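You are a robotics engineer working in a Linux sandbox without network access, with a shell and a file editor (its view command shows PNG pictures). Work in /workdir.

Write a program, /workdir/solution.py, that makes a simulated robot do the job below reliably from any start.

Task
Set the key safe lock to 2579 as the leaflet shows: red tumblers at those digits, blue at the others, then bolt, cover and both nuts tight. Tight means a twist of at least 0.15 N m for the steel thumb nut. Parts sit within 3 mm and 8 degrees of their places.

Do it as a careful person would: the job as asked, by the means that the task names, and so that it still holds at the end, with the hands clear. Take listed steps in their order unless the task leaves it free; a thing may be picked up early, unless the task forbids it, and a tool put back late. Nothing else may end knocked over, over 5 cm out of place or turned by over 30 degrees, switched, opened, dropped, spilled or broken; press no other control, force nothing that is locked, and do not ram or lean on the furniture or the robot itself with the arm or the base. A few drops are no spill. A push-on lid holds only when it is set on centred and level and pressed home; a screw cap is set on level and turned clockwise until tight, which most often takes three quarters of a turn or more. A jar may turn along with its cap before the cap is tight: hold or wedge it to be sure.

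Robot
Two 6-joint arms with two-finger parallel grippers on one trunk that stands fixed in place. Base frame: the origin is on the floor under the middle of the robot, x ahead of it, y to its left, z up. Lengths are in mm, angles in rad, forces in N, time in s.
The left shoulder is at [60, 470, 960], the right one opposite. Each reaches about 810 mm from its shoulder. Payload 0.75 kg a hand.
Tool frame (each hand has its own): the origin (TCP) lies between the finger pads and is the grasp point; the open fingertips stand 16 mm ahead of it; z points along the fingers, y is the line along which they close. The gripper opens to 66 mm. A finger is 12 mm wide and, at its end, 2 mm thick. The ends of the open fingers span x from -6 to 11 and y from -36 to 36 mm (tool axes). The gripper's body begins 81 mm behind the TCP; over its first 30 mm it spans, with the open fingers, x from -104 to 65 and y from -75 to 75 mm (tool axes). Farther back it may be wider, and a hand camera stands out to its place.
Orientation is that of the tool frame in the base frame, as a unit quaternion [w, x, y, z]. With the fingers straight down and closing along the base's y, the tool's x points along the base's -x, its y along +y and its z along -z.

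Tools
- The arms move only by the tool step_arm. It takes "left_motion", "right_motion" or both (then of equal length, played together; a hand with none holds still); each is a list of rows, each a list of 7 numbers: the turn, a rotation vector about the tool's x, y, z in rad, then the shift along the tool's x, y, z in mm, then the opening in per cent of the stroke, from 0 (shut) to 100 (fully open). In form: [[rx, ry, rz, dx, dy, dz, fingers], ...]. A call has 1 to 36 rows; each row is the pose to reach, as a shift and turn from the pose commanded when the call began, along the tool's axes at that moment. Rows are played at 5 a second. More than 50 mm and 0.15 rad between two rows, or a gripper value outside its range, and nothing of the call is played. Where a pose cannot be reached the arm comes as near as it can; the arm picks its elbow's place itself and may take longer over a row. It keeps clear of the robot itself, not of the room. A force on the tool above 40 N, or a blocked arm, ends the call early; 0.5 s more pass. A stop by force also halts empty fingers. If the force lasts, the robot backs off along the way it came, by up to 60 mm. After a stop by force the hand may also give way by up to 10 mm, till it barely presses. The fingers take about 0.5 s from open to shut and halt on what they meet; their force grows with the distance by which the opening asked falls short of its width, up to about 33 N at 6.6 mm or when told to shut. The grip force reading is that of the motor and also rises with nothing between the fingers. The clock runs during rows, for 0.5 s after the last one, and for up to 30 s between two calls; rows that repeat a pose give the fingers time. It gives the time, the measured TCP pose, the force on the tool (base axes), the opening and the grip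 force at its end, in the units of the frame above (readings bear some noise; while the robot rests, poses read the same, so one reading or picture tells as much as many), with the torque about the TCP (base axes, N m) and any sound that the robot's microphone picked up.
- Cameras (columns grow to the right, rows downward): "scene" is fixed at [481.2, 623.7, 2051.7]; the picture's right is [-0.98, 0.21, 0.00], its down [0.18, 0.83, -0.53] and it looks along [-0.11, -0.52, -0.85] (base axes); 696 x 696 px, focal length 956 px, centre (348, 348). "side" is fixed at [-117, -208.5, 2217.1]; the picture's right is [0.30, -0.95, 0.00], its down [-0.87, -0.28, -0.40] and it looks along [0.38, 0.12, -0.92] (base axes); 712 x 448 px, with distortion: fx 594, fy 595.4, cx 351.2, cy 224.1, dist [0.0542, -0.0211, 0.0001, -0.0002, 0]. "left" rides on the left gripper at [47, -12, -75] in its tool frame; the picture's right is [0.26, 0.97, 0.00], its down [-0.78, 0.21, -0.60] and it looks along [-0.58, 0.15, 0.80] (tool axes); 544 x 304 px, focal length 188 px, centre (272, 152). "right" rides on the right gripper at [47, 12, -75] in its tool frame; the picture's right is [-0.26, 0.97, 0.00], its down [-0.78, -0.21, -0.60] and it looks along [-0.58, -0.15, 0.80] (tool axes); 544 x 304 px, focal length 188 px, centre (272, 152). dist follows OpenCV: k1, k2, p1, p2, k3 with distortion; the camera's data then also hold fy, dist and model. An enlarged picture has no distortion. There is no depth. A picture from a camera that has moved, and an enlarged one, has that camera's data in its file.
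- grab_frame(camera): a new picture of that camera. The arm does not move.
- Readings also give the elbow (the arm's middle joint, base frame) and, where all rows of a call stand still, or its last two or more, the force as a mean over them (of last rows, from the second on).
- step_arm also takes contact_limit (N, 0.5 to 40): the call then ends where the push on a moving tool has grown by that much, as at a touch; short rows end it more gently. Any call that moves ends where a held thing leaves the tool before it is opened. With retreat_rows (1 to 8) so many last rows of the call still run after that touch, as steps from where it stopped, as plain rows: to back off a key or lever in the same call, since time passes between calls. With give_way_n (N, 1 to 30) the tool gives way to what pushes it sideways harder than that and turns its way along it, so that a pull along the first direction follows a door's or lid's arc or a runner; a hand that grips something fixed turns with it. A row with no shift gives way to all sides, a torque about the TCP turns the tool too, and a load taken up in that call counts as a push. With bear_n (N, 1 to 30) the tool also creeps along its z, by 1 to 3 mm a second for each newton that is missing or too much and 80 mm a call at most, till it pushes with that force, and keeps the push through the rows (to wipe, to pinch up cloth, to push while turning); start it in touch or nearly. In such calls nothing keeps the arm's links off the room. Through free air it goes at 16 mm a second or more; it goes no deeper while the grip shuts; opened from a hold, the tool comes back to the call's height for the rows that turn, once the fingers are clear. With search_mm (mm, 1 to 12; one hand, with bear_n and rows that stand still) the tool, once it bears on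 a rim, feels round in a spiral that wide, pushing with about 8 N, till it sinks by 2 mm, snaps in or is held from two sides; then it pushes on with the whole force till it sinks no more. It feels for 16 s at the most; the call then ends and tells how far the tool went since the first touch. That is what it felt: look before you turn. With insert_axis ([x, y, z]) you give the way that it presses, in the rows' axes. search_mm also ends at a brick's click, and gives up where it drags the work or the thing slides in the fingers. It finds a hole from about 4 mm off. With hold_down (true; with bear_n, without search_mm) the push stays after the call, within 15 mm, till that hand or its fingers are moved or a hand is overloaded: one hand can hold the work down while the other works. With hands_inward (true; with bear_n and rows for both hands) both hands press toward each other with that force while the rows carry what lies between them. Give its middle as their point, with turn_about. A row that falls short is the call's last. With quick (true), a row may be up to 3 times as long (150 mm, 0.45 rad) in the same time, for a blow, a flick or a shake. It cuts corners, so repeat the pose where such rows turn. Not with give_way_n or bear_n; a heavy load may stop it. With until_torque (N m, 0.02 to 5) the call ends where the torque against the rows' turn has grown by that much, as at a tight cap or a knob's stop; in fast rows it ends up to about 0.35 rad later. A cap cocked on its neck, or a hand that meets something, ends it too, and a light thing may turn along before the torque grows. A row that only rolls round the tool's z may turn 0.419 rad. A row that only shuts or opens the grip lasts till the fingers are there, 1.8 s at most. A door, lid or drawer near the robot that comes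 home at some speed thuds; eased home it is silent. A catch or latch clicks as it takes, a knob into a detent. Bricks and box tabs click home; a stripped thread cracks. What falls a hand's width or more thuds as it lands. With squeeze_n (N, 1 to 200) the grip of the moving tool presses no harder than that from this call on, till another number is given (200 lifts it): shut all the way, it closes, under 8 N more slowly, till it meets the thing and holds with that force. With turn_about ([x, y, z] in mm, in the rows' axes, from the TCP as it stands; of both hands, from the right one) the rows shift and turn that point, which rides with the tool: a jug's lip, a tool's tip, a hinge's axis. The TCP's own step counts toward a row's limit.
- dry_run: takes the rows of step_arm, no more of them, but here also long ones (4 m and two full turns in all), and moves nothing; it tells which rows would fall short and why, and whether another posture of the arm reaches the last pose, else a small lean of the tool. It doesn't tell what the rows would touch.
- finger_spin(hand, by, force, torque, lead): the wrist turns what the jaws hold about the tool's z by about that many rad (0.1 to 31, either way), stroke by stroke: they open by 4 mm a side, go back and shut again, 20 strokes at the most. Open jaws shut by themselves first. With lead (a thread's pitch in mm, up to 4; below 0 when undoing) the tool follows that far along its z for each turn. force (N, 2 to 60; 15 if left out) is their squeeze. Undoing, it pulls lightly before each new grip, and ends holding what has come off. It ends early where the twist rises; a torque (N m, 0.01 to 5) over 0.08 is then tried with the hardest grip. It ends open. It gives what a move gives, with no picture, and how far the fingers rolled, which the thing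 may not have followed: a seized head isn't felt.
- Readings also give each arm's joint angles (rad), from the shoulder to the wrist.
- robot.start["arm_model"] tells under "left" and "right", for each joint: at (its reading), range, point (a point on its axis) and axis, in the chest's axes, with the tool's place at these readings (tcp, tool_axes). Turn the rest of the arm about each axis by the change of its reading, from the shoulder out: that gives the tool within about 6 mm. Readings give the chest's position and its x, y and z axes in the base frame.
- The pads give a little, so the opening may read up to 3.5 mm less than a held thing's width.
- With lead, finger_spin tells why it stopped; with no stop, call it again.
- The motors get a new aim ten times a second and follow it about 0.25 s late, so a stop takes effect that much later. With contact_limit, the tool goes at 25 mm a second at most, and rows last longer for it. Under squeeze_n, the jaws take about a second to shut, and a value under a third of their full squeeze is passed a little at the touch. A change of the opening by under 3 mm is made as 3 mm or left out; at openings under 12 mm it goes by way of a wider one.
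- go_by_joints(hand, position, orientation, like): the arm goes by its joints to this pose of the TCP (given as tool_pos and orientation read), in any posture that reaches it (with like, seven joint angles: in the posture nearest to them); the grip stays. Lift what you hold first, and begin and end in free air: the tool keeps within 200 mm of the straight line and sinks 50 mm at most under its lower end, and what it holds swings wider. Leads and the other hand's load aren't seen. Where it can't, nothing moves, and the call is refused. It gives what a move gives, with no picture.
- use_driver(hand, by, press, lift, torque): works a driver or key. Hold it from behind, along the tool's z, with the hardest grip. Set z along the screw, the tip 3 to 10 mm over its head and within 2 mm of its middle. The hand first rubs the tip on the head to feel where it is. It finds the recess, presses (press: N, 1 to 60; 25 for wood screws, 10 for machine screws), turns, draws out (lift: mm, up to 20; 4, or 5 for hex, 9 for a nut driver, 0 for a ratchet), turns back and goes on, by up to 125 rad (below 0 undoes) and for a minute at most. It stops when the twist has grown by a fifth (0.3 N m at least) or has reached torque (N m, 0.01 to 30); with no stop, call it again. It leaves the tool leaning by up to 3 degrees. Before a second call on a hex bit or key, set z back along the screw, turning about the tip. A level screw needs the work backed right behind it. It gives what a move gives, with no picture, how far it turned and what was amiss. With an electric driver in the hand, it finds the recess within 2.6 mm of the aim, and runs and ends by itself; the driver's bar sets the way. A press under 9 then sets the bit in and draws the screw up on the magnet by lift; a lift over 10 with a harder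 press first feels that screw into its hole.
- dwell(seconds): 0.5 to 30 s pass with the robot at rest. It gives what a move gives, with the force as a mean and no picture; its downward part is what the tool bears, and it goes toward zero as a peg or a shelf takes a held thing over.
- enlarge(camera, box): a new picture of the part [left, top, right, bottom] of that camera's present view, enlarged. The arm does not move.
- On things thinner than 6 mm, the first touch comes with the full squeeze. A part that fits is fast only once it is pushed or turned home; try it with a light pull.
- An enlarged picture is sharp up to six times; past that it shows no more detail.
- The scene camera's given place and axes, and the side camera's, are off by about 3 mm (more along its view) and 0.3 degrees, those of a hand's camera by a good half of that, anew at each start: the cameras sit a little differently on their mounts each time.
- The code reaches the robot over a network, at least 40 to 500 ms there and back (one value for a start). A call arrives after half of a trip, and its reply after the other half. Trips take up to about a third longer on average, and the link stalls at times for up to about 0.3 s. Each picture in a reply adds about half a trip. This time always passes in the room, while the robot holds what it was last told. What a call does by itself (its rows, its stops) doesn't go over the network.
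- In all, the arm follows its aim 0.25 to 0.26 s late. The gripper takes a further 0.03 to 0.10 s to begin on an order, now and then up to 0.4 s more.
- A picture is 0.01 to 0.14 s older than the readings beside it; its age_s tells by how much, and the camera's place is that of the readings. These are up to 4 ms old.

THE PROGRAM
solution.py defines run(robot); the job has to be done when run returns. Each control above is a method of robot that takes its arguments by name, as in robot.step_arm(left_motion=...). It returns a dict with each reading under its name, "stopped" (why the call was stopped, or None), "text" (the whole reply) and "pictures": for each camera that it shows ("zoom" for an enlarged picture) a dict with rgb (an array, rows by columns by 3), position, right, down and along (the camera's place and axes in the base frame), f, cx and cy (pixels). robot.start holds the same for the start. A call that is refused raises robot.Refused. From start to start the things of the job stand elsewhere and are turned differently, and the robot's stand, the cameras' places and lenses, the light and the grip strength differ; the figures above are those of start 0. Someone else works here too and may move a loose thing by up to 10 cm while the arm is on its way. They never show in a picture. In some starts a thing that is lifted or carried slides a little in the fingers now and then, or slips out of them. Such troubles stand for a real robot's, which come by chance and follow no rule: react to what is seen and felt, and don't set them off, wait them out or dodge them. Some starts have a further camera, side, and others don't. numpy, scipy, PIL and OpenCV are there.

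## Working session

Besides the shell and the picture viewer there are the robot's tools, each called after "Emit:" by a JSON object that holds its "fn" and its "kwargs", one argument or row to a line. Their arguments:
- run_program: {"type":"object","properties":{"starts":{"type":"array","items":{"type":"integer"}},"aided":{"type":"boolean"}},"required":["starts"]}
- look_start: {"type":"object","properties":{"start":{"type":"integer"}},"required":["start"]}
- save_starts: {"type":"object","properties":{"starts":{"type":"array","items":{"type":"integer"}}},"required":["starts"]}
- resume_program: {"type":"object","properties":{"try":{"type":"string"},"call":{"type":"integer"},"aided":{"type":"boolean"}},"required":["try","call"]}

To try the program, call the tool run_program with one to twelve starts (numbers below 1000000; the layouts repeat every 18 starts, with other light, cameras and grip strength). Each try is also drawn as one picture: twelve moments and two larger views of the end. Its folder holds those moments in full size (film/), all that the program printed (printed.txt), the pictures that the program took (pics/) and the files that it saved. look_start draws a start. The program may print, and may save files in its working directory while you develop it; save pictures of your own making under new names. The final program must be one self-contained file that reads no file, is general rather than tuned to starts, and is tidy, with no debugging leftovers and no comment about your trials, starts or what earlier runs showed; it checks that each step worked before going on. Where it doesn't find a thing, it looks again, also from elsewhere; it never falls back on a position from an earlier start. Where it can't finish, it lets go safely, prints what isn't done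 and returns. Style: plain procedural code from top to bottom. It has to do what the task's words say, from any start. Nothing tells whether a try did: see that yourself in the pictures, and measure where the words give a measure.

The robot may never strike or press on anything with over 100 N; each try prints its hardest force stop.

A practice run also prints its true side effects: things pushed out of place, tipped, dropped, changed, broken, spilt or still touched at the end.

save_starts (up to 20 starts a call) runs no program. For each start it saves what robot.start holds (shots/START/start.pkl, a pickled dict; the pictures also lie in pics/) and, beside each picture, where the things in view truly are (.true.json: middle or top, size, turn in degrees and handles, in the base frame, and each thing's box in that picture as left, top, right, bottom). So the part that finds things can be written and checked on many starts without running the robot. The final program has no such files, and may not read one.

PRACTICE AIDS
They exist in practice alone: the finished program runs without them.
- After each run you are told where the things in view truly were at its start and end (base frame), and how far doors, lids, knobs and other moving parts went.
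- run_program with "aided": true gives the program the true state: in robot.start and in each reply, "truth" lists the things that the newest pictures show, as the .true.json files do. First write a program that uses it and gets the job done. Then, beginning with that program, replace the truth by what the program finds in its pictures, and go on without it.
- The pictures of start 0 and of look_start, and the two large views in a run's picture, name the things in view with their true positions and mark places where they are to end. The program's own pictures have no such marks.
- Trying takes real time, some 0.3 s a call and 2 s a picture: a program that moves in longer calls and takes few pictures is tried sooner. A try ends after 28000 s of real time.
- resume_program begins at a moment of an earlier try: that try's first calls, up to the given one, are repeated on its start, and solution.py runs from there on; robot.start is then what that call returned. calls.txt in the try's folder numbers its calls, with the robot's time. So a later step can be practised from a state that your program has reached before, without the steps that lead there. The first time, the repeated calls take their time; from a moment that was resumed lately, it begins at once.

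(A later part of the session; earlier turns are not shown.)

```bash
cd /workdir; cat src/30_vision.py
```

```text
# ---------------------------------------------------------------- the things' shapes
# An edge point is a row: place, tangent, the normals of its two faces, rounding, length it stands for.

def straight_edge(start, end, first, second, spacing, rounding=0.0):
    start, end = np.array(start, float), np.array(end, float)
    length = np.linalg.norm(end - start)
    count = max(2, round(length / spacing))
    inset = rounding * (np.array(first) + second)
    return np.array([[*(start + (end - start) * share - inset), *unit(end - start), *first, *second,
                      rounding, length / count] for share in (np.arange(count) + 1) / (count + 1)])


def box_edges(half, spacing, rounding=0.0, centre=(0, 0, 0)):
    edges = []
    for axis, one, other in product(range(3), (-1, 1), (-1, 1)):
        along, first, second = np.roll(np.eye(3), -axis, axis=0) * [[1], [one], [other]]
        middle = np.array(centre) + (first + second) * half
        edges.append(straight_edge(middle - along * half, middle + along * half, first, second, spacing, rounding))
    return np.vstack(edges)


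def hole_edges(centre, half_x, half_y, spacing):
    half, centre = np.array([half_x, half_y, 0]), centre - 0.2 * Z
    return np.vstack([straight_edge(centre + (out - along) * half, centre + (out + along) * half, Z, -out, spacing)
                      for out, along in ((X, Y), (-X, Y), (Y, X), (-Y, X))])


def ring_edges(centre, radius, count, face=Z, wall=1):
    outs = [np.array([np.cos(angle), np.sin(angle), 0]) for angle in np.arange(count) * 2 * np.pi / count]
    return np.array([[*(centre + radius * out), *np.cross(Z, out), *face, *(wall * out), 0,
                      2 * np.pi * radius / count] for out in outs])


def knurl_edges():
    """The ridges on a nut's side. They count only where they face the camera well, and only by direction."""
    return np.array([[*(10.8 * out + height * Z), *Z, *(0.14 * out), *(0.14 * out), 0, 0.01]
                     for out in ring_edges(0 * Z, 1, 16)[:, :3] for height in np.linspace(-2, 6, 7)])


def box(centre, half):
    return pose(centre), np.array(half, float)


# The door's frame lies in the middle of its top face, with the digit 1 toward +x and +y.
SLOTS = {digit: np.array([17.0 if index < 5 else -17.0, 55.0 - 22 * (index % 5), 0])
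         for index, digit in enumerate("1234567890")}
POCKET = np.array([0, -79.0, 0])
STUDS = [np.array([0, 75.0, 0]), np.array([0, -53.0, 0])]
STUD_HEIGHT = 31.0
BLOCK_HOLES = [np.array([x, y, 7.5]) for x in (-24.0, 24.0) for y in np.arange(-2, 3) * 34.0]
COVER_HOLES = [np.array([0, y, 9.0]) for y in (64.0, -64.0)]
TUMBLER, BOLT, NUT = np.array([6, 4, 14.0]), np.array([15, 7, 14.0]), np.array([11, 11, 7.5])
COVER, RIB, TRAY = np.array([29, 77, 9.0]), np.array([7, 25, 6.0]), np.array([60, 80, 22.0])
LEAFLET_LEAN = turn(Y * np.radians(30))         # its frame lies in the middle of its lower edge
LEAFLET_FACE = np.array([[0, 210, 0], [0, -210, 0], [0, -210, 306], [0, 210, 306.0]])

EDGES = {
    "door": np.vstack([box_edges([41, 93, 9], 4, 0.3, [0, 0, -9]), hole_edges(POCKET, 15.4, 7.4, 2.5)]
                      + [hole_edges(slot, 6.4, 4.4, 2.5) for slot in SLOTS.values()]),
    "block": np.vstack([box_edges([43, 85, 7.5], 6)] + [hole_edges(hole, 6.8, 4.8, 4) for hole in BLOCK_HOLES]),
    "leaflet": np.vstack([straight_edge(LEAFLET_LEAN @ start, LEAFLET_LEAN @ end, -LEAFLET_LEAN[:, 0],
                                        -LEAFLET_LEAN[:, 0], 10)
                          for start, end in zip(LEAFLET_FACE, np.roll(LEAFLET_FACE, 1, axis=0))]),
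    "tray": box_edges(TRAY, 8),
    "red": box_edges(TUMBLER, 1.2, 1.0),
    "blue": box_edges(TUMBLER, 1.2, 1.0),
    "bolt": box_edges(BOLT, 1.6, 1.0),
    "cover": np.vstack([box_edges(COVER, 3, 0.3), box_edges(RIB, 4, 0.8, [0, 0, 15])]
                       + [ring_edges(hole, 3.5, 16, wall=-1) for hole in COVER_HOLES]),
    "nut": np.vstack([ring_edges(7.5 * Z, 10.68, 56), ring_edges(-3.3 * Z, 11.2, 40, -Z),
                      ring_edges(7.5 * Z, 4.25, 24, wall=0), ring_edges(-7.5 * Z, 6.8, 28, -Z, 0),
                      ring_edges(-7.5 * Z, 3.8, 16, -Z, 0), knurl_edges()]),
}
EDGES["door"] = EDGES["door"][EDGES["door"][:, 2] > -1]
BOXES = {
    "door": [box([0, 0, -9], [41, 93, 9]), box([0, 0, -23], [44, 96, 5])]
            + [box(stud + Z * STUD_HEIGHT / 2, [3, 3, STUD_HEIGHT / 2]) for stud in STUDS],
    "block": [box([0, 0, 0], [43, 85, 7.5])],
    "leaflet": [(pose(rotation=LEAFLET_LEAN) @ pose([40, 0, 153]), np.array([40, 210, 153.0])),
                box([120, 0, 90], [65, 210, 90])],
    "neighbour": [(pose([90, -600, -28], LEAFLET_LEAN) @ pose([60, 0, 153]), np.array([60, 240, 153.0]))],
    "tray": [box([0, 0, 0], TRAY)],
    "red": [box([0, 0, 0], TUMBLER)],
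    "blue": [box([0, 0, 0], TUMBLER)],
    "bolt": [box([0, 0, 0], BOLT)],
    "cover": [box([0, 0, 0], COVER), box([0, 0, 15], RIB)],
    "nut": [box([0, 0, 0], NUT)],
}
INSIDE = np.array(list(product((-0.6, 0.6), (-0.5, 0.5), (-0.85, -0.3, 0.3, 0.85))))
SPOTS = {                                       # a thing's colour and where it shows
    "red": ("red", INSIDE * TUMBLER), "blue": ("blue", INSIDE * TUMBLER), "bolt": ("brass", INSIDE * BOLT),
    "cover": ("dark", np.roll(INSIDE, -1, axis=1) * COVER), "tray": ("grey", np.roll(INSIDE, -1, axis=1) * TRAY),
    "nut": ("grey", ring_edges(7.5 * Z, 7, 8)[:, :3]), "block": ("dark", np.array(BLOCK_HOLES)),
}


def bodies_of(things):
    return [(thing.frame @ frame, half) for thing in things for frame, half in BOXES[thing.kind]]


# ---------------------------------------------------------------- pictures

def camera_frame(camera, picture):
    if camera in SIDE:
        return tool_now(camera) @ camera_mount(camera)
    axes = np.column_stack([picture["right"], picture["down"], picture["along"]])
    return pose(picture["position"], Rotation.from_matrix(axes).as_matrix())


def take(camera, points=None, margin=0):
    """A new picture, enlarged to the points and a margin of pixels round them."""
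    if points is None:
        reply = cell.robot.grab_frame(camera=camera)
    else:
        whole = plain_view(camera)
        pixels = project(whole, points)[0]
        low = np.clip(pixels.min(0) - margin, 0, np.subtract(whole.size, 40))
        high = np.clip(pixels.max(0) + margin, low + 40, whole.size)
        reply = cell.robot.enlarge(camera=camera, box=[float(value) for value in (*low, *high)])
    return as_view(camera, reply["pictures"][camera if points is None else "zoom"])


def plain_view(camera, picture=None):
    """The geometry of a picture; by default, that of the camera's whole picture from where it is now."""
    picture = picture or cell.cameras[camera]
    return SimpleNamespace(camera=camera, frame=camera_frame(camera, picture), focal=picture["f"],
                           centre=np.array([picture["cx"], picture["cy"]]), size=picture["rgb"].shape[1::-1])


def as_view(camera, picture):
    view = plain_view(camera, picture)
    view.rgb = cv2.GaussianBlur(picture["rgb"].astype(np.float32), (0, 0), 0.7)
    view.colours, view.directions = colour_maps(view.rgb, cell.wood[camera]), direction_field(view.rgb)
    view.depth = view.fingers = np.full(view.rgb.shape[:2], 1e4, np.float32)
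    if camera in SIDE:
        view.joints, view.opening = cell.arms[camera].joints.copy(), cell.arms[camera].opening
        mask_fingers(view)
    return view


def project(view, points):
    """Pixel and depth of points."""
    local = (points - view.frame[:3, 3].astype(points.dtype)) @ view.frame[:3, :3].astype(points.dtype)
    depth = np.maximum(local[..., 2], 1)
    return local[..., :2] * (view.focal / depth[..., None]) + view.centre.astype(points.dtype), depth


def sample(image, pixels, blend=cv2.INTER_LINEAR):
    """The image at an array of pixels, with zero outside it."""
    return cv2.remap(image, (pixels - 0.5).astype(np.float32), None, blend)


def mask_fingers(view):
    tool = view.frame @ inverse(camera_mount(view.camera))
    for sign, heights in product((-1, 1), ((0, 52), (52, 68), (68, 80))):
        corners = [[x, sign * (view.opening / 2 + y), TIP[2] - height]
                   for height in heights for x, y in product(*finger_section(height))]
        pixels = project(view, mapped(tool, corners))[0]
        cv2.fillConvexPoly(view.fingers, cv2.convexHull(pixels.astype(np.int32)), 0)


def hide_behind(view, bodies, margin=1.0):
    """Note for each pixel how far the camera sees before a finger or one of the bodies is in the way."""
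    width, height = view.size
    pixels = np.mgrid[2:height:4, 2:width:4][::-1].transpose(1, 2, 0)
    rays = np.dstack([(pixels - view.centre) / view.focal, np.ones(pixels.shape[:2])]) @ view.frame[:3, :3].T
    depth = np.full(pixels.shape[:2], 1e4, np.float32)
    for frame, half in bodies:
        origin, way = mapped(inverse(frame), view.frame[:3, 3]), rays @ frame[:3, :3] + 1e-9
        middle, spread = -origin / way, np.abs((half + margin) / way)
        enter, leave = (middle - spread).max(-1), (middle + spread).min(-1)
        depth = np.where((enter < leave) & (enter > 0), np.minimum(depth, enter), depth).astype(np.float32)
    reach = 1 + 2 * int(1.5 + margin * view.focal / 100 * (view.camera in SIDE))
    view.depth = np.minimum(cv2.resize(depth, view.size, interpolation=cv2.INTER_NEAREST),
                            cv2.erode(view.fingers, np.ones((reach, reach), np.uint8)))


def in_sight(view, pixels, depth):
    return sample(view.depth, pixels, cv2.INTER_NEAREST) > depth - 1


def colour_maps(rgb, wood):
    """From 0 to 1, how well each pixel fits each colour, judged against that of the bench."""
    red, green, blue = (np.log(rgb + 8) - np.log(np.float32(wood) + 8)).transpose(2, 0, 1)
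    redder, yellower = red - green, green - blue
    margins = {"red": redder - 0.35 - 0.25 * yellower.clip(-0.6, 0),
               "blue": np.minimum(0.9 * redder.clip(-0.3, 0) - yellower - 0.5, 0.2 - redder),
               "brass": np.minimum(yellower + 0.9 * green - 0.3, 0.4 - redder), "dark": -0.55 - green,
               "grey": np.minimum(np.minimum(-0.2 - 2 * redder, 0.8 + yellower), green + 0.7)}
    return {colour: np.clip(0.5 + 4 * margin, 0, 1) for colour, margin in margins.items()}


def direction_field(rgb):
    """The direction of the picture's edges, as cosine and sine of twice their normal's angle."""
    logs = np.log(rgb + 15)
    across, down = cv2.Sobel(logs, cv2.CV_32F, 1, 0) / 8, cv2.Sobel(logs, cv2.CV_32F, 0, 1) / 8
    field = np.dstack([(across ** 2 - down ** 2).sum(2), (2 * across * down).sum(2)])
    return field / ((across ** 2 + down ** 2).sum(2) + 0.03 ** 2)[..., None]


# ---------------------------------------------------------------- matching shapes to pictures

def facing(view, edges, frame):
    """The edge points on the camera's side of the shape, moved out to their rounded outline."""
    sight = unit(mapped(inverse(frame), view.frame[:3, 3]) - edges[:, :3])
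    faces = np.column_stack([(edges[:, 6:9] * sight).sum(1), (edges[:, 9:12] * sight).sum(1)])
    outward, across = unit(edges[:, 6:9] + edges[:, 9:12]), unit(np.cross(edges[:, 3:6], sight))
    across *= np.sign((across * outward).sum(1, keepdims=True))
    outline = faces.min(1) < 0.1
    seen = faces.max(1) > 0.1
    points = edges[:, :3] + edges[:, 12:13] * np.where(outline[:, None], across, outward)
    return points[seen], edges[seen, 3:6], edges[seen, 13], outline[seen]


def colour_share(views, colour, points):
    """For each row of points, the share of its sightings that have this colour."""
    total, seen = np.zeros(len(points)), np.zeros(len(points))
    for view, part in product(views, np.array_split(np.arange(len(points)), len(points) // 30000 + 1)):
        pixels, depth = project(view, points[part])
        visible = in_sight(view, pixels, depth)
        total[part] += (sample(view.colours[colour], pixels) * visible).mean(1)
        seen[part] += visible.mean(1)
    return total / (seen + 0.1)


def filled(views, kind, frames):
    """How far things in these poses would show their colour where they should."""
    if kind not in SPOTS:
        return np.ones(len(frames))
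    colour, spots = SPOTS[kind]
    turns = np.eye(3) if kind == "nut" else frames[:, :3, :3].transpose(0, 2, 1)     # steel is grey where it faces up
    return colour_share(views, colour, spots @ turns + frames[:, None, :3, 3])


def agreement(views, kind, frames, blur, count=60):
    """For each of the poses, how well the thing's edges and colour agree with the views."""
    frames = np.asarray(frames, np.float32)
    edges = EDGES[kind][np.unique(np.linspace(0, len(EDGES[kind]) - 1, count).astype(int))].astype(np.float32)
    total, seen = np.zeros(len(frames)), np.zeros(len(frames))
    for view in views:
        pixels, depth = project(view, frames[:, :3, 3])
        inside = np.flatnonzero(np.all((pixels > -150) & (pixels < np.add(view.size, 150)), axis=1))
        if not len(inside):
            continue
        width = max(0.7, blur * view.focal / np.median(depth[inside]))
        field = cv2.GaussianBlur(view.directions, (0, 0), width) * np.float32(max(1, width / 1.3))
        for part in np.array_split(inside, len(inside) // 2000 + 1):
            turns, places = frames[part, :3, :3].transpose(0, 2, 1), frames[part, None, :3, 3]
            sight = unit(view.frame[:3, 3].astype(np.float32) - places) @ frames[part, :3, :3]
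            front = np.maximum(sight @ edges[:, 6:9].T, sight @ edges[:, 9:12].T)[:, 0] > 0.1
            points = edges[:, :3] @ turns + places
            pixels, depth = project(view, points)
            along, down = np.moveaxis(project(view, points + edges[:, 3:6] @ turns)[0] - pixels, 2, 0)
            found = sample(field, pixels)
            match = found[..., 0] * (down ** 2 - along ** 2) - found[..., 1] * 2 * along * down
            visible = front & in_sight(view, pixels, depth)
            total[part] += (np.minimum(match / (along ** 2 + down ** 2 + 1e-6), 1) * visible).sum(1)
            seen[part] += visible.sum(1)
    return total / (seen + 0.25 * len(edges)) + 0.6 * (np.sqrt(filled(views, kind, frames)) - 1)


def edge_targets(view, edges, frame, reach):
    """Where the picture's nearest clear edge lies across each edge point, within reach (mm)."""
    points, tangents, lengths, outline = facing(view, edges, frame)
    pixels, depth = project(view, mapped(frame, points))
    seen = in_sight(view, pixels[None], depth[None])[0] if len(points) else []
    if not np.any(seen):
        return None
    points, tangents, lengths, outline, pixels, depth = (v[seen] for v in (points, tangents, lengths, outline,
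                                                                         pixels, depth))
    along = unit(project(view, mapped(frame, points + 0.1 * tangents))[0] - pixels)
    normals = along[:, ::-1] * [-1, 1]
    scale = view.focal / np.median(depth)
    span = max(1.5, reach * scale)
    steps = np.arange(-span - 1.5, span + 1.6, 0.5)
    lines = pixels[:, None] + normals[:, None] * steps[:, None]
    profile = sum(sample(view.rgb, lines + shift * along[:, None]) for shift in (-1.5, 0, 1.5)) / 3
    slope = np.linalg.norm(profile[:, 2:] - profile[:, :-2], axis=2)
    before, here, after = slope[:, :-2], slope[:, 1:-1], slope[:, 2:]
    level = cv2.blur(np.linalg.norm(profile, axis=2), (9, 1))[:, 2:-2] + 30
    free = in_sight(view, lines, depth[:, None])[:, 2:-2]
    strength = here / level * ((here >= before) & (here > after) & free)
    best = np.arange(len(points)), (np.sqrt(strength) * np.exp(-(steps[2:-2] / span) ** 2)).argmax(1)
    offset = steps[2:-2][best[1]] + 0.25 * ((after - before) / (2 * here - before - after + 1e-6))[best].clip(-1, 1)
    return SimpleNamespace(view=view, points=points, normals=normals, pixels=pixels + normals * offset[:, None],
                           lengths=lengths, scale=scale, outline=outline,
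                           trust=np.clip((strength[best] - 0.008) / 0.04, 0, 1))


def misfit(targets, frame):
    """Distance in mm of each edge point from its target."""
    pixels = project(targets.view, mapped(frame, targets.points))[0]
    return ((pixels - targets.pixels) * targets.normals).sum(1) / targets.scale


def varied(frame, about, changes):
    """The poses that result from shifts and turns, given in the axes of another pose, about its origin."""
    changes = np.atleast_2d(changes)
    moves = np.tile(np.eye(4), (len(changes), 1, 1))
    moves[:, :3, :3], moves[:, :3, 3] = Rotation.from_rotvec(changes[:, 3:]).as_matrix(), changes[:, :3]
    return about @ moves @ (inverse(about) @ frame)


def fit(views, edges, expected, about, doubt, change=np.zeros(6), reaches=(2.0, 1.2, 0.8, 0.5)):
    """Vary a pose within its doubt until its edges lie on the edges in the views."""
    result = SimpleNamespace(frame=varied(expected, about, change)[0], share=0.0, length=0.0, change=change)
    nudges = np.array([0.01] * 3 + [1e-4] * 3)
    for reach in reaches:
        found = [targets for targets in (edge_targets(view, edges, result.frame, reach) for view in views) if targets]
        if not found:
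            break
        trust, lengths = (np.concatenate([getattr(targets, name) for targets in found])
                          for name in ("trust", "lengths"))
        noise = np.concatenate([np.hypot(np.where(targets.outline, 0.08, 0.16), 0.4 / targets.scale)
                                for targets in found]) + 0.3 * (len(views) > 1)
        for _ in range(3):
            errors, *others = (np.concatenate([misfit(targets, frame) for targets in found])
                               for frame in varied(expected, about, change + np.diag(nudges, -1)[:, :6]))
            slopes = (others - errors).T / nudges
            weights = trust * lengths / 6 / noise ** 2 / (1 + (errors / np.maximum(noise, reach / 4)) ** 2)
            information = slopes.T @ (slopes * weights[:, None])
            change = change - np.linalg.solve(information + np.diag(doubt ** -2),
                                              slopes.T @ (weights * errors) + change / doubt ** 2)
        matched = (lengths * (trust > 0.2) * (np.abs(errors) < 2.2 * noise)).sum()
        result = SimpleNamespace(frame=varied(expected, about, change)[0], share=matched / lengths.sum(),
                                 length=matched, change=change, information=information, found=found)
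    return result


def locate(views, kind, expected, about, doubt, blur=1.5, tries=3):
    """The best fit of a thing whose pose is expected within doubt (three shifts, three turns)."""
    doubt, draw = np.array(doubt, float), np.random.default_rng(0).standard_normal
    changes = draw((4000, 6)) * doubt
    for shrink, softness in ((0.2, blur), (0.07, blur * 0.7), (0, blur * 0.5)):
        scores = (agreement(views, kind, varied(expected, about, changes), softness, 100)
                  - 0.003 * ((changes / doubt) ** 2).sum(1))
        best = changes[np.argsort(-scores)]
        leaders = best[spaced(varied(expected, about, best[:400]), kind, 1.5 * blur, 25)]
        changes = np.vstack([leaders, np.repeat(leaders, 60, 0) + draw((60 * len(leaders), 6)) * doubt * shrink])
    fits = [fit(views, EDGES[kind], expected, about, doubt, change) for change in leaders[:tries]]
    return max(fits, key=lambda result: result.share - 0.004 * ((result.change / doubt) ** 2).sum())


def spaced(frames, kind, distance, count):
    """Indices of those poses that differ from all earlier chosen ones by the distance at some corner."""
    corners = (CORNERS * BOXES[kind][0][1]) @ frames[:, :3, :3].transpose(0, 2, 1) + frames[:, None, :3, 3]
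    chosen, left = [], np.arange(len(frames))
    while len(left) and len(chosen) < count:
        chosen.append(left[0])
        left = left[np.linalg.norm(corners[left] - corners[left[0]], axis=2).max(1) > distance]
    return chosen
```

```bash
cd /workdir; cat src/35_calibrate.py src/37_find.py src/40_travel.py src/45_survey.py
```

```text
# ---------------------------------------------------------------- learning where the hands truly are

ERROR_DOUBT = np.r_[[0.04] * 6, [0.015] * 6, 10, 10, 3, [2.0] * 3, [0.004] * 3]
FINGER_ENDS = np.array([[TIP[0], sign * STROKE / 2, TIP[2]] for sign in (-1, 1)])


def finger_edges(opening):
    def corner(sign, height, front, outer):
        xs, ys = finger_section(height)
        return [xs[front], sign * (opening / 2 + ys[outer]), TIP[2] - height]

    lines = (((0, 0, 0), (0, 1, 0)), ((0, 0, 0), (24, 0, 0)), ((0, 1, 1), (30, 1, 1)))
    return np.vstack([straight_edge(corner(sign, *start), corner(sign, *end), X, -X, 1.0)
                      for sign in (-1, 1) for start, end in lines])


def note_fingers(view):
    """Measure where the fingers stand before their camera. Returns whether they were made out."""
    view.depth = np.full_like(view.depth, 1e4)
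    tool, doubt = view.frame @ inverse(camera_mount(view.camera)), np.r_[[2.0] * 3, [0.003] * 3]
    found = max((fit([view], finger_edges(view.opening), tool, view.frame, doubt, np.r_[across, down, 0, 0, 0, 0],
                     (3, 2, 1, 0.7)) for across, down in product((-2, 0, 2), repeat=2)), key=lambda f: f.length)
    if found.share > 0.7:
        cell.arms[view.camera].finger_ends = mapped(inverse(view.frame) @ found.frame, FINGER_ENDS)
    return found.share > 0.7


def note_sighting(view, target, frame):
    """Keep where a thing of known pose appears from this posture, and how surely, to calibrate the arm by."""
    found = fit([view], EDGES[target.kind], frame, frame, np.r_[[5.0] * 3, [0.05] * 3], reaches=(1.2, 0.8, 0.6))
    if found.length > 150:
        spread = np.linalg.inv(found.information + np.diag([0.04] * 3 + [400] * 3)) + np.diag([0.1] * 3 + [4e-6] * 3)
        cell.arms[view.camera].sightings.append((view.joints, target.frame, inverse(view.frame) @ found.frame,
                                                 np.linalg.cholesky(np.linalg.inv(spread)).T))


def calibrate(hand):
    """Fit the arm's errors so that all its sightings, and that of its fingers, agree."""
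    arm = cell.arms[hand]

    def disagreement(scaled):
        errors = scaled * ERROR_DOUBT
        mount = camera_mount(hand, errors)
        parts = [weights @ change_between(seen, inverse(true_tool(hand, joints, errors) @ mount) @ frame)
                 for joints, frame, seen, weights in arm.sightings]
        if arm.finger_ends is not None:
            parts.append(((mapped(inverse(mount), FINGER_ENDS) - arm.finger_ends) / [0.2, 0.2, 0.4]).ravel())
        return np.concatenate([scaled, *parts])

    arm.errors = ERROR_DOUBT * least_squares(disagreement, arm.errors / ERROR_DOUBT, loss="soft_l1", f_scale=2.0,
                                             max_nfev=8).x


# ---------------------------------------------------------------- finding things

ON_WIDE_FACE, ON_NARROW_FACE = turn(X * np.pi / 2), turn(Y * np.pi / 2)
FLIP = pose(rotation=turn(X * np.pi))
PEGS = ("red", "blue", "bolt")
RESTS = {"nut": (np.eye(3), ON_NARROW_FACE, FLIP[:3, :3]),
         **dict.fromkeys(PEGS, (np.eye(3), ON_WIDE_FACE, ON_NARROW_FACE))}


def yaw_of(frame):
    return np.arctan2(frame[1, 0], frame[0, 0])


def grid(xs, ys, height):
    return np.stack(np.meshgrid(xs, ys, [height]), -1).reshape(-1, 3).astype(float)


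def poses_at(places, yaws, rest=np.eye(3)):
    frames = np.float32([pose(rotation=turn(Z * yaw) @ rest) for yaw in yaws])[None].repeat(len(places), 0)
    frames[:, :, :3, 3] = np.asarray(places)[:, None]
    return frames.reshape(-1, 4, 4)


def best_matches(views, kind, frames, blur, count, height_doubt=0.7):
    """Refine the most promising of the poses; the results come best first."""
    if not len(frames):
        return []
    order = np.argsort(-agreement(views, kind, frames, blur))[:20000]
    doubt, reaches = np.array([4, 4, height_doubt, 0.002, 0.002, 0.2]), blur * np.array([1.5, 1.0, 0.7, 0.5])
    matches = [fit(views, EDGES[kind], frame, pose(frame[:3, 3]), doubt, reaches=reaches)
               for frame in frames[order[spaced(frames[order], kind, 4 * blur, count)]]]
    scores = agreement(views, kind, [match.frame for match in matches], blur / 2, 300)
    for match, score in zip(matches, scores):
        match.score = score - 0.04 * (abs(match.frame[2, 2]) < 0.5)
    return sorted(matches, key=lambda match: -match.score)


def yaws_for(kind, rest, step):
    """The turns about the vertical that give a resting thing all of its looks."""
    if kind == "nut":
        return [0] if abs(rest[2, 2]) > 0.9 else np.arange(0, 2 * np.pi, step)
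    return np.arange(0, np.pi, step)


def resting_poses(views, kind, places, step):
    """The poses in which a thing may lie or stand on these places, as far as its colour shows there."""
    half, (colour, spots), frames = BOXES[kind][0][1], SPOTS[kind], []
    for rest in RESTS.get(kind, [np.eye(3)]):
        middle = Z * (np.abs(rest[2]) @ half)
        centres, probes = places + middle, spots if kind == "nut" else np.array([0 * middle, 0.8 * middle])
        if kind != "block":
            centres = centres[colour_share(views, colour, centres[:, None] + probes) > 0.33]
        frames.append(poses_at(centres, yaws_for(kind, rest, min(0.26, 1.3 * step / half[:2].max())), rest))
    frames = np.concatenate(frames)
    return frames[filled(views, kind, frames) > 0.25] if len(frames) else frames


# ---------------------------------------------------------------- keeping clear

BENCH_BODY = box([600, 0, BENCH - 53], [500, 1500, 50])
LOW_THINGS = box([600, 0, BENCH], [500, 1500, 32])      # stands for whatever may lie about unseen
FINGERS_DOWN = np.diag([-1.0, 1.0, -1.0])


def obstacles(*but):
    return [BENCH_BODY] + bodies_of(thing for thing in cell.things if not any(thing is other for other in but))


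def surface_points(kind):
    shares = np.array([p for p in product((-1, -0.5, 0, 0.5, 1), repeat=3) if abs(p[0]) + abs(p[1]) + abs(p[2]) >= 2])
    return np.vstack([mapped(frame, shares * half) for frame, half in BOXES[kind]])


def riding_points(hand):
    """The points of the hand and of what it holds, with the room that they need."""
    arm = cell.arms[hand]
    points, room = hand_points(round(max(arm.opening, arm.grip)))
    if arm.held:
        load = mapped(arm.hold, surface_points(arm.held.kind))
        points, room = np.vstack([points, load]), np.r_[room, np.zeros(len(load))]
    return points, room


def travel(hand, goal):
    """Rise, cross over all things and come down to the goal. Returns whether the hand got there."""
    arm = cell.arms[hand]
    other = "left" if hand == "right" else "right"
    if not cell.arms[other].parked and goal is not arm.parking:
        park(other)
    points, room = riding_points(hand)
    bodies = obstacles(arm.held) + [LOW_THINGS]

    def gap(joints):
        return clearance(true_tool(hand, joints), points, room, bodies)

    lifts = [next((lift for lift in range(0, 200, 8) if gap(raised(hand, joints, lift)) >= 20), 0)
             for joints in (arm.aim, goal)]
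    for extra in (0, 15, 35, 60, 100, 150, 220):
        start, end = raised(hand, arm.aim, lifts[0] + extra), raised(hand, goal, lifts[1] + extra)
        if all(gap(joints) >= 16 for joints in in_steps(hand, [start, end], 12, 0.06)):
            arm.parked = arm.shaken = False
            return play(hand, in_steps(hand, [arm.aim, start, start, end, end], 40) + in_steps(hand, [end, goal], 15)
                        + [goal])
    return False


def park(hand):
    cell.arms[hand].parked = travel(hand, cell.arms[hand].parking)


# ---------------------------------------------------------------- looking from several sides

def viewpoints(hand, target, distance):
    """Postures in free air from which the hand's camera looks down on the target from this distance."""
    points, room = riding_points(hand)
    bodies = obstacles(cell.arms[hand].held) + [LOW_THINGS]
    leans = [np.zeros(3)] + [turn(Z * way) @ X * lean for way in np.arange(8) * np.pi / 4 for lean in (0.35, 0.75)]
    found = []
    for yaw, lean, aside in product(np.arange(10) * np.pi / 5, leans, (0.22, 0.55)):
        rotation = turn(lean) @ turn(Z * yaw) @ FINGERS_DOWN
        sight = unit(np.array([-aside, -0.08 * SIDE[hand], 1]))
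        tool = pose(target - rotation @ (nominal_mount(hand)[:3, 3] + distance * sight), rotation)
        joints = joints_for(hand, tool)
        if (rotation @ sight)[2] < -0.7 and slack(joints) > 0.03 and clearance(tool, points, room, bodies, 35) > 30:
            found.append(joints)
    return found


def tour(hand, places, distance, count):
    """Yield views of the places from postures that differ well and together show the most of them."""
    arm = cell.arms[hand]
    if arm.grip < STROKE and not arm.held:
        set_fingers(hand, STROKE)
    probe, options = plain_view(hand), []
    probe.opening, probe.fingers = arm.opening, np.full(probe.size[::-1], 1e4, np.float32)
    mask_fingers(probe)
    probe.depth = cv2.erode(probe.fingers, np.ones((9, 9), np.uint8))
    for joints in viewpoints(hand, places.mean(0), distance):
        probe.frame = true_tool(hand, joints) @ camera_mount(hand)
        options.append((joints, in_sight(probe, *project(probe, places[None]))[0], probe.frame[:3, 3]))
    times_seen, used = np.zeros(len(places)), []

    def worth(option):
        joints, visible, eye = option
        novelty = min([np.linalg.norm(eye - other[2]) / distance + np.abs(joints - other[0]).sum() / 8
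                       for other in used], default=1)
        return (visible * 0.5 ** times_seen).sum() * novelty / (8 + np.abs(joints - arm.aim).max())

    while options and len(used) < count:
        best = options.pop(int(np.argmax([worth(option) for option in options])))
        if best[1].any() and travel(hand, best[0]):
            used.append(best)
            times_seen += best[1]
            yield take(hand, places[best[1]], 12)


# ---------------------------------------------------------------- the survey

COUNTS = {"block": 1, "tray": 1, "cover": 1, "red": 4, "blue": 6, "bolt": 1, "nut": 2}
SEARCH_STEP = {"block": 6, "tray": 8, "cover": 5, "red": 2, "blue": 2, "bolt": 3, "nut": 2}
LEAST_SCORE = {"block": 0.33, "tray": 0.25, "cover": 0.35, "red": 0.15, "blue": 0.15, "bolt": 0.2, "nut": 0.14}
WORK_AREA = (-130, 200), (-390, 490)                    # round the door's first place, in its frame


def thing(kind, frame):
    return SimpleNamespace(kind=kind, frame=frame, seated=False, failures=0, notch=0.0)


def things_of(*kinds):
    return [thing for thing in cell.things if thing.kind in kinds]


def door_in_scene():
    """The door and the leaflet behind it, if the scene camera shows them."""
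    view = take("scene")
    places = grid(np.arange(250, 650, 3), np.arange(-450, 300, 3), DOOR_TOP)
    rough = best_matches([view], "door", poses_at(places, (-0.06, 0, 0.06)), 2.0, 8, height_doubt=0.01)[0]
    close = take("scene", mapped(rough.frame, CORNERS * [70, 130, 0]))
    shifts = mapped(rough.frame, grid(np.arange(-10, 11), np.arange(-50, 51), 0))
    door = best_matches([close], "door", poses_at(shifts, [yaw_of(rough.frame)]), 1.0, 5, height_doubt=0.01)[0]
    if door.score < 0.4 or door.share < 0.65:
        return []
    frame = pose([*door.frame[:2, 3], DOOR_TOP], turn(Z * yaw_of(door.frame)))
    places = mapped(frame, grid(np.arange(50, 200, 5), np.arange(-150, 250, 5), BENCH - DOOR_TOP))
    leaflet = best_matches([view], "leaflet", poses_at(places, np.arange(-0.12, 0.13, 0.04)), 4, 6, 0.01)[0]
    return [thing("door", frame), thing("leaflet", leaflet.frame)] if leaflet.score > 0.4 else []


def find_door():
    """Find the door, whose place anchors everything else; move the arms aside if they hide it."""
    for x, y in ((250, 470), (170, 150), (340, 750)):
        for hand in SIDE:
            travel(hand, joints_as_read(hand, pose([x, -y * SIDE[hand], 1100], FINGERS_DOWN)))
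        cell.things = door_in_scene()
        if cell.things:
            cell.door, cell.origin = cell.things[0], cell.things[0].frame
            cell.things.append(thing("neighbour", cell.door.frame))
            return True
    return False


def learn_arm(hand, target):
    """Calibrate an arm on its own fingers and on a thing of known pose, seen from several sides."""
    arm = cell.arms[hand]
    note_fingers(take(hand, mapped(tool_now(hand), FINGER_ENDS), 40))
    calibrate(hand)
    places = mapped(target.frame, grid(np.linspace(-55, 55, 7), np.linspace(-105, 105, 13), 0))
    bench, wood = bench_places((-110, 70), (-300, 400), 10), []
    for view in tour(hand, places, 200, 6):
        hide_behind(view, [])
        doubt = np.array([8, 8, 8, 0.07, 0.07, 0.07]) / (1 + min(2, len(arm.sightings)))
        found = locate([view], target.kind, target.frame, view.frame, doubt, 2.5, 6)
        if found.share > 0.7:
            note_sighting(view, target, found.frame)
            calibrate(hand)
        hide_behind(view, bodies_of(cell.things), 10)
        pixels, depth = project(view, bench[None])
        wood += list(sample(view.rgb, pixels)[in_sight(view, pixels, depth)])
    if wood:
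        cell.wood[hand] = np.median(wood, axis=0)
    arm.ready = len(arm.sightings) >= 3


def bench_places(xs, ys, step):
    """Places on the bench round the door, but for those under the leaflet."""
    places = mapped(cell.origin, grid(np.arange(*xs, step), np.arange(*ys, step), BENCH - DOOR_TOP))
    for leaflet in things_of("leaflet"):
        local = mapped(inverse(leaflet.frame), places)
        places = places[(local[:, 0] < 0) | (np.abs(local[:, 1]) > 210)]
    return places


def overlapping(kind, frame, things):
    core = mapped(frame, np.vstack([CORNERS, INSIDE]) * BOXES[kind][0][1] * 0.7)
    return any(distance_to_body(body, core).min() < 0 for body in bodies_of(things))


def on_top(places):
    """The places, raised onto the door, the block or the cover where one of them lies there."""
    places = places.copy()
    for flat in things_of("door", "block", "cover"):
        frame, half = bodies_of([flat])[0]
        under = np.all(np.abs(mapped(inverse(frame), places)[:, :2]) < half[:2], axis=1)
        places[under, 2] = np.maximum(places[under, 2], frame[2, 3] + half[2])
    return places


def sockets(kind):
    """The poses in which a part may stand in a hole or sit on a stud."""
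    if kind == "nut":
        return [cell.door.frame @ pose(stud + (2 * COVER[2] + NUT[2] + rise) * Z) for stud in STUDS for rise in (1, 5)]
    if kind not in ("red", "blue"):
        return [cell.door.frame @ pose(POCKET)] if kind == "bolt" else []
    return ([block.frame @ pose(hole + 5 * Z) for block in things_of("block") for hole in BLOCK_HOLES]
            + [cell.door.frame @ pose(slot) for slot in SLOTS.values()])


def forget(part):
    cell.things = [thing for thing in cell.things if thing is not part]


def drop_vanished(views, xs, ys):
    """Forget those loose things in this part of the bench at whose places the views show nothing like them."""
    for loose in [thing for thing in things_of(*COUNTS) if not thing.seated]:
        x, y, _ = mapped(inverse(cell.origin), loose.frame[:3, 3])
        for view in views:
            hide_behind(view, obstacles(loose))
        showing = [view for view in views if in_sight(view, *project(view, loose.frame[None, None, :3, 3]))]
        if (showing and xs[0] + 8 < x < xs[1] - 8 and ys[0] + 8 < y < ys[1] - 8
                and agreement(showing, loose.kind, [loose.frame], 2.0) < 0.05):
            trace("vanished", loose.kind, x, y)
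            forget(loose)


def add_things(views, xs, ys):
    """Add to the known things those missing ones that the views show in this part of the bench."""
    for kind, count in COUNTS.items():
        missing, step = count - len(things_of(kind)), SEARCH_STEP[kind]
        if not missing:
            continue
        for view in views:
            hide_behind(view, bodies_of(cell.things))
        places = bench_places(xs, ys, step)
        frames = resting_poses(views, kind, on_top(places) if step < 4 else places, step)
        for match in best_matches(views, kind, np.array([*frames, *sockets(kind)]), max(2, 0.7 * step),
                                  2 + 4 * missing):
            in_hole = any(np.linalg.norm((match.frame - socket)[:3, 3]) < 4 for socket in sockets(kind))
            others = things_of(*PEGS, "nut") if in_hole else cell.things
            if (match.score > LEAST_SCORE[kind] and len(things_of(kind)) < count
                    and not overlapping(kind, match.frame, others)):
                cell.things.append(thing(kind, match.frame))
                trace("found", kind, match.score, match.frame[:3, 3] - cell.door.frame[:3, 3], match.frame[2, :3])


def nearer_hand(place):
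    return min((hand for hand in SIDE if cell.arms[hand].ready), key=lambda hand: np.linalg.norm(place - shoulder(hand)))


def survey(xs, ys, count=3, distance=260):
    """Look over a part of the bench, strip by strip, and bring the known things up to date."""
    views, borders = [], np.linspace(*ys, int(np.ceil((ys[1] - ys[0]) / 225)) + 1)
    for strip in zip(borders, borders[1:]):
        places = bench_places(xs, strip, 15) + 15 * Z
        if len(places):
            views += tour(nearer_hand(places.mean(0)), places, distance, count)
    drop_vanished(views, xs, ys)
    add_things(views, xs, ys)


def search_for(part):
    """Forget a part that is not where it should be, and look for it round there."""
    x, y, _ = mapped(inverse(cell.origin), part.frame[:3, 3])
    forget(part)
    survey((max(x - 110, WORK_AREA[0][0] - 20), x + 110), (y - 110, y + 110), 4, 220)
    for other in things_of(part.kind):
        if np.linalg.norm((other.frame - part.frame)[:2, 3]) < 8:
            other.failures = part.failures + 1


def note_door(seen):
    """The door lies loose on the bench: keep its pose, and that of all parts seated on it, up to date."""
    change = pose([*seen[:2, 3], DOOR_TOP], turn(Z * yaw_of(seen))) @ inverse(cell.door.frame)
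    for moved in cell.things:
        if moved.seated or moved is cell.door:
            moved.frame = change @ moved.frame


def search_for_door():
    """Look for the door, or for the cover on it, round its last place."""
    mark = next((cover for cover in things_of("cover") if cover.seated), cell.door)
    places = mark.frame[:3, 3] + grid(*[np.arange(-108, 109, 4)] * 2, 0)
    views = list(tour(nearer_hand(mark.frame[:3, 3]), places[::13], 260, 3))
    for view in views:
        hide_behind(view, [])
    frames = poses_at(places, yaw_of(mark.frame) + np.arange(-0.6, 0.61, 0.05))
    for match in best_matches(views, mark.kind, frames, 3, 8, 0.01)[:1]:
        trace("door search", match.score, match.share, match.frame[:3, 3] - mark.frame[:3, 3])
        if match.share > 0.5 and match.score > 0.2:
            note_door(match.frame @ inverse(mark.frame) @ cell.door.frame)
```

```bash
cd /workdir; cat src/50_plan.py; cat exp/harness.py; cat dev.py; cat show.py
```

```text
# ---------------------------------------------------------------- choosing grasps

SIXTEENTHS = np.array([pose(rotation=turn(Z * np.pi * index / 8)) for index in range(16)])
FINGER_PLAY = 9.0                               # by so much the fingers open wider than the part
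GRIP_POINT = np.array([0, 0, TIP[2] - 4.5])     # on the roll axis, in the middle of the fingers' hold on a nut


def grips_for(part):
    """Rows of a closing direction, the width across it, and the height at which the part is held."""
    if part.kind in ("cover", "nut"):
        return [(X, 14, 11)] if part.kind == "cover" else [(Y, 22, 2.5)]
    sizes = 2 * BOXES[part.kind][0][1]
    grips = [(Y, sizes[1], 6), (X, sizes[0], 6)]
    return grips if part.frame[2, 2] > 0.9 else grips + [(Y, sizes[1], -6), (X, sizes[0], -6), (Z, sizes[2], 0)]


def grasps_for(part):
    """All ways to hold a part: by either hand, pitched about the closing direction, deep or shallow."""
    upright = part.frame[2, 2] > 0.9
    pitches = np.arange(-50, 51, 5) if upright else np.arange(-180, 180, 7.5)
    point, grasps = TIP if part.kind != "nut" else GRIP_POINT if upright else GRIP_POINT + TIP * X, []
    for hand, (closing, width, height), pitch, short in product(SIDE, grips_for(part), pitches, (0, 2.5)):
        if cell.arms[hand].ready and not (short and upright):
            ahead = -X if closing is Z else -Z
            rotation = turn(closing * np.radians(pitch)) @ np.column_stack([np.cross(closing, ahead), closing, ahead])
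            tool = pose(height * Z - rotation @ (point + short * Z), rotation)
            grasps.append(SimpleNamespace(hand=hand, tool=tool, width=width, short=short))
    return grasps


def alike_poses(kind, frame):
    """The poses in which the part looks the same."""
    return frame @ (SIXTEENTHS if kind == "nut" else SIXTEENTHS[::8])


def best_posture(kind, frame, grasp, bodies, care=1.0, depth=0.0):
    """The cost of holding the part in this pose, and the best of its alike poses to do it in.
    A part that goes into a seat is lined up depth above it."""
    best, variants = (np.inf, frame), alike_poses(kind, frame)
    for variant, tool in zip(variants, pose(depth * Z) @ variants @ grasp.tool):
        if tool[2, 2] > -0.4 or abs(tool[2, 1]) > 0.5 or np.linalg.norm(
                tool[:3, 3] - HAND * tool[:3, 2] - shoulder(grasp.hand)) > UPPER_ARM + FOREARM + 20:
            continue
        joints = (joints_for if bodies else joints_as_read)(grasp.hand, tool)
        spare = slack(joints) if bodies else max(0.02, slack(joints) + 0.1) * (slack(joints) > -0.1)
        if spare < 0.02:
            continue
        cost = 1 + 2 * care * np.arccos(min(1, -tool[2, 2])) ** 2 + 0.03 / spare + 0.2 * grasp.short
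        if bodies and cost < best[0]:
            points, room = hand_points(grasp.width + FINGER_PLAY)
            gap = min(clearance(true_tool(grasp.hand, raised(grasp.hand, joints, lift)), points, room, bodies, 12)
                      for lift in np.array([0, 6, 13, 22, 35]) - depth)
            cost += 4 / gap - 4 / 12 if gap > 0.8 else np.inf
        if cost < best[0]:
            best = cost, variant
    return best


def staging_poses(part):
    """Poses on free spots of the bench in which a part can be put down to be taken anew."""
    spots, half = bench_places((cell.front, 130), (-230, 300), 12), BOXES[part.kind][0][1]
    reach = np.linalg.norm(half[:2])
    gaps = np.min([distance_to_body(body, spots + 10 * Z) for body in obstacles(part)[1:]], axis=0) - reach
    chosen = []
    for index in np.argsort(-np.minimum(gaps, 32) + 0.08 * spots[:, 0]):
        if gaps[index] > 12 and all(np.linalg.norm(spots[index] - other) > 45 for other in chosen):
            chosen.append(spots[index])
    rests = [np.eye(3)] if part.frame[2, 2] > 0.9 else RESTS[part.kind]
    frames = []
    for rest in rests:
        yaws = np.arange(12 if abs(rest[2, 2]) < 0.9 else 1 if part.kind == "nut" else 6) * np.pi / 6
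        places = np.reshape(chosen[:30 if len(yaws) == 1 else 12], (-1, 3)) + Z * (np.abs(rest[2]) @ half)
        frames += list(poses_at(places, yaws, rest).astype(float))
    return frames


def cheapest_route(part, seat, stops):
    """The first move on the cheapest way of a part to its seat, by way of any of the stops."""
    frames = [part.frame, cell.door.frame @ seat.frame] + stops
    grasps, bodies, count = grasps_for(part), obstacles(part), len(frames)
    care = {"nut": 60.0, "cover": 10.0}.get(part.kind, 5.0)

    def rate(index, grasp, bodies):
        if index != 1:
            return best_posture(part.kind, frames[index], grasp, bodies)
        cost, variant = best_posture(part.kind, frames[index], grasp, bodies, care, seat.depth)
        seen_end_on = unit(mapped(grasp.tool, nominal_mount(grasp.hand)[:3, 3]))[2] > 0.97
        return cost + 0.5 * (seen_end_on and part.kind in PEGS), variant

    graph, checked = np.zeros((count + len(grasps),) * 2), {}
    ways = np.array([grasp.tool[:3, 2] for grasp in grasps])
    for index, frame in enumerate(frames):
        for node in np.flatnonzero(np.minimum(ways @ frame[2, :3], ways @ (frame[2, :3] * [-1, -1, 1])) < -0.4):
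            graph[index, count + node] = rate(index, grasps[node], bodies if index < 2 else [])[0]
    links_left = csr_matrix(np.where(np.isinf(graph), 0, graph))
    while True:
        costs, before = dijkstra(links_left, directed=False, indices=1, return_predecessors=True)
        if np.isinf(costs[0]):
            return None
        route = [0]
        while route[-1] != 1:
            route.append(before[route[-1]])
        links = [tuple(sorted(link)) for link in zip(route, route[1:])]
        if all(link in checked for link in links):
            return SimpleNamespace(cost=costs[0], grasp=grasps[route[1] - count], start=checked[links[0]],
                                   end=checked[links[1]], final=route[2] == 1)
        for index, node in links:
            links_left[index, node], checked[index, node] = rate(index, grasps[node - count], bodies)


def plan_move(part, seat):
    """How to take the part, and where to: straight to its seat, or first to a better place on the bench."""
    direct = cheapest_route(part, seat, [])
    return direct if direct and direct.cost < 5 else cheapest_route(part, seat, staging_poses(part))


# ======== practice harness
import pickle, time as _time, traceback
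np.set_printoptions(precision=2, suppress=True, linewidth=170, legacy='1.25')
LOG = []
class Spy:
    def __init__(s, robot): s.robot, s.start, s.Refused, s.n, s.truth, s.t = robot, robot.start, robot.Refused, 0, {}, 0
    def __getattr__(s, name):
        def call(**k):
            if s.t > 3900: raise RuntimeError('practice time cap')
            r = getattr(s.robot, name)(**k); s.n += 1; s.t = r.get('time', s.t); s.last = r
            if r.get('pictures'): s.truth = r.get('truth') or []
            if r.get('stopped') or 'sound' in r['text']: trace('!!', name, r.get('stopped'), [l for l in r['text'].split('\n') if 'sound' in l])
            LOG.append(dict(what='call', n=s.n, name=name, args=k, reply={a: b for a, b in r.items() if a not in ('pictures', 'truth')}, aims={h: a.aim.copy() for h, a in cell.arms.items()}))
            return r
        return call
_as_view = as_view
def as_view(camera, picture):
    v = _as_view(camera, picture); q = dict(picture); q['rgb'] = cv2.imencode('.png', picture['rgb'])[1]; a = cell.arms.get(camera)
    v.id = cell.robot.n
    LOG.append(dict(what='view', n=v.id, tag=traceback.extract_stack()[-3].name + '/' + traceback.extract_stack()[-4].name, cam=camera, pic=q, frame=v.frame, truth=cell.robot.truth, joints=a and a.joints.copy(), opening=a and a.opening, errors=a and a.errors.copy(),
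                    things=[dict(vars(t)) for t in getattr(cell, 'things', [])], held=a and a.held and (a.held.kind, a.hold.copy())))
    return v
_locate = locate
def locate(views, kind, expected, about, doubt, *a, **k):
    r = _locate(views, kind, expected, about, doubt, *a, **k)
    LOG.append(dict(what='fit', n=views[0].id, kind=kind, expected=expected, about=about, doubt=doubt, frame=r.frame, share=r.share, length=r.length))
    return r
def save_state(name):
    d = {k: v for k, v in vars(cell).items() if k != 'robot'}
    d['cameras'] = {c: dict(p, rgb=np.zeros((*p['rgb'].shape[:2], 0))) for c, p in d['cameras'].items()}
    pickle.dump(d, open(name, 'wb'))
TRACE = open('trace.txt', 'w')
def trace(*a): print('[%d %.0fs]' % (cell.robot.n, cell.robot.t), *[round(float(x), 2) if isinstance(x, (float, np.floating)) else x for x in a], file=TRACE, flush=True)
def checkpoint(name):
    save_state('state_%d.pkl' % cell.robot.n); trace('CHECKPOINT', name)
    if max(seat.tries for seat in cell.seats) > 9: raise RuntimeError('practice tries cap')
STATE = None
def resume(robot):
    if STATE is None: return False
    import base64
    S = min(STATE, key=lambda s: abs(s[2] - robot.start.get('time', 0))); print('resumed', S[0], S[2], robot.start.get('time'))
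    for k, v in pickle.loads(base64.b64decode(S[1])).items(): setattr(cell, k, v)
    cell.robot = robot; robot.n = S[0]; robot.last = robot.start
    return True
_run = run
def run(robot):
    try: _run(Spy(robot))
    except Exception: print(traceback.format_exc())
    finally:
        pickle.dump(LOG, open('log.pkl', 'wb')); save_state('state.pkl'); print('calls', cell.robot.n, 'time', cell.robot.t)
def tell():
    if not cell.robot.truth: return
    cell.robot.grab_frame(camera="scene"); T = cell.robot.truth
    cell.robot.grab_frame(camera="right"); T = T + cell.robot.truth
    trace("    truth", sorted({(t['name'][-4:], *t['centre'], t['yaw']) for t in T if t['name'] in ('steel thumb nut', 'key safe door') and t['centre'][2] > 925}))
import glob,pickle,cv2,numpy as np
for f in sorted(glob.glob('/workdir/src/*.py')): exec(compile(open(f).read(),f,'exec'))
from tools_view import sheet
from tools_log import load
def fresh():
    cell.wood={c:(175,130,68) for c in ("left","right","scene")}
    cell.arms={h:SimpleNamespace(errors=np.zeros(21),grip=66,joints=np.zeros(6),opening=66,sightings=[],finger_ends=None) for h in SIDE}
def view_of(e):
    if e['cam'] in SIDE: a=cell.arms[e['cam']]; a.joints=e['joints']; a.opening=e['opening']
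    return as_view(e['cam'],e['pic'])
def overlay(view,items,s=1,dim=True):
    im=view.rgb.copy()
    if dim: im[view.depth<1]=im[view.depth<1]*.7+[0,30,30]
    im=cv2.resize(np.clip(im,0,255).astype(np.uint8),None,fx=s,fy=s,interpolation=cv2.INTER_CUBIC)
    for edges,frame in items:
        if isinstance(edges,str): edges=EDGES[edges]
        p,_,_,o=facing(view,edges,frame)
        if not len(p): continue
        uv,d=project(view,mapped(frame,p)); ok=in_sight(view,uv[None],d[None])[0]
        for (u,v),k,oo in zip(uv,ok,o):
            if abs(u)<2000 and abs(v)<2000: cv2.circle(im,(int((u*s-.5)*16),int((v*s-.5)*16)),12,((0,255,0) if oo else (255,255,255)) if k else (255,0,255),-1,cv2.LINE_AA,4)
    return im
fresh()
def trace(*a):
    if VERBOSE: print(*a)
VERBOSE=[1]
def plot(panels,out='v/a.png',W=1700,H=190,marks=None):
    im=np.full((H*len(panels),W,3),255,np.uint8)
    for k,series in enumerate(panels):
        cv2.line(im,(0,k*H+H//2),(W,k*H+H//2),(200,200,200)); cv2.line(im,(0,k*H),(W,k*H),(0,0,0))
        for i,(y,c) in enumerate(zip(series,[(200,0,0),(0,0,220),(0,150,0)])):
            y=np.array(y,float); m=np.abs(y).max()+1e-9
            P=np.c_[np.linspace(60,W-10,len(y)),k*H+H/2-y/m*(H/2-6)].astype(np.int32)
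            cv2.polylines(im,[P],False,c,1,cv2.LINE_AA)
            for p in P: cv2.circle(im,tuple(p),2,c,-1)
            cv2.putText(im,'%.3g'%m,(2,k*H+15+15*i),0,.45,c,1,cv2.LINE_AA)
            for j,t in (marks or {}).items(): cv2.putText(im,t,(int(P[j,0]),k*H+H-4),0,.45,(0,0,0),1,cv2.LINE_AA)
    cv2.imwrite(out,im)
from tools_log import state
from tools_truth import truth as _truth
np.set_printoptions(precision=2,suppress=True,linewidth=170)
NAMES={'red tumbler':'red','blue tumbler':'blue','brass latch bolt':'bolt','black lock cover':'cover','steel thumb nut':'nut','tumbler block':'block','key tray':'tray','key safe door':'door'}
DOORS={0:(423,-146),1:(373,-196),2:(373,-96),3:(373,-96),4:(423,-46),5:(473,4),6:(373,-146),7:(373,-146),16:(373,-146),8:(373,4),9:(373,-196),10:(373,-196),11:(373,-196),12:(373,-196),13:(473,-96),14:(423,-146),15:(423,-296),17:(473,-146)}
def true_frame(t):
    k=NAMES[t['name']]; c=np.array(t['centre'],float); yaw=np.radians(t['yaw'])
    if k=='door': return pose([c[0],c[1],933])
    if k=='cover': return pose([c[0],c[1],c[2]-7],turn(Z*(yaw+np.pi/2)))
    if k in('block','tray'): return pose([c[0],c[1],912.5 if k=='block' else 927],turn(Z*(yaw+np.pi/2)))
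    if k=='nut': return pose([c[0],c[1],c[2]+.5])
    if k in('red','blue') and c[2]<910: return pose(c,turn(Z*(yaw))@ON_WIDE_FACE)
    if k in('red','blue') and c[2]<912: return pose(c,turn(Z*(yaw+np.pi/2))@ON_NARROW_FACE)
    return pose(c,turn(Z*(yaw+np.pi/2)))
def true_things(s,door=None):
    M=np.eye(4) if door is None else door@inverse(pose([*DOORS[s%18],933]))
    return [thing(NAMES[t['name']],M@true_frame(t)) for t in _truth(s%18) if t['name'] in NAMES and t['name']!='key safe door']
def restore(d):
    for k,v in state(d).items(): setattr(cell,k,v)
def view_at(e):
    a=cell.arms.get(e['cam'])
    if a: keep=a.joints,a.opening; a.joints,a.opening=e['joints'],e['opening']
    v=as_view(e['cam'],e['pic']); v.id=e['n']
    if a: a.joints,a.opening=keep
    return v
from dev import *
import sys
d=sys.argv[1]; ns=list(map(int,sys.argv[2:]))
A=load(d,None); ims=[];lab=[]
try: restore(d)
except Exception: pass
for e in A:
    if e['what']=='view' and abs(e['n']) in map(abs,ns):
        if e['cam'] in SIDE: cell.arms[e['cam']].errors=e['errors']
        v=view_at(e); F=[f for f in A if f['what']=='fit' and f['n']==e['n']]
        ims.append(overlay(v,[(f['kind'],f['frame']) for f in F] if e['n'] in ns else [],dim=False)); lab.append('%d %s'%(e['n'],e['tag']))
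sheet(ims,3,labels=lab)
```

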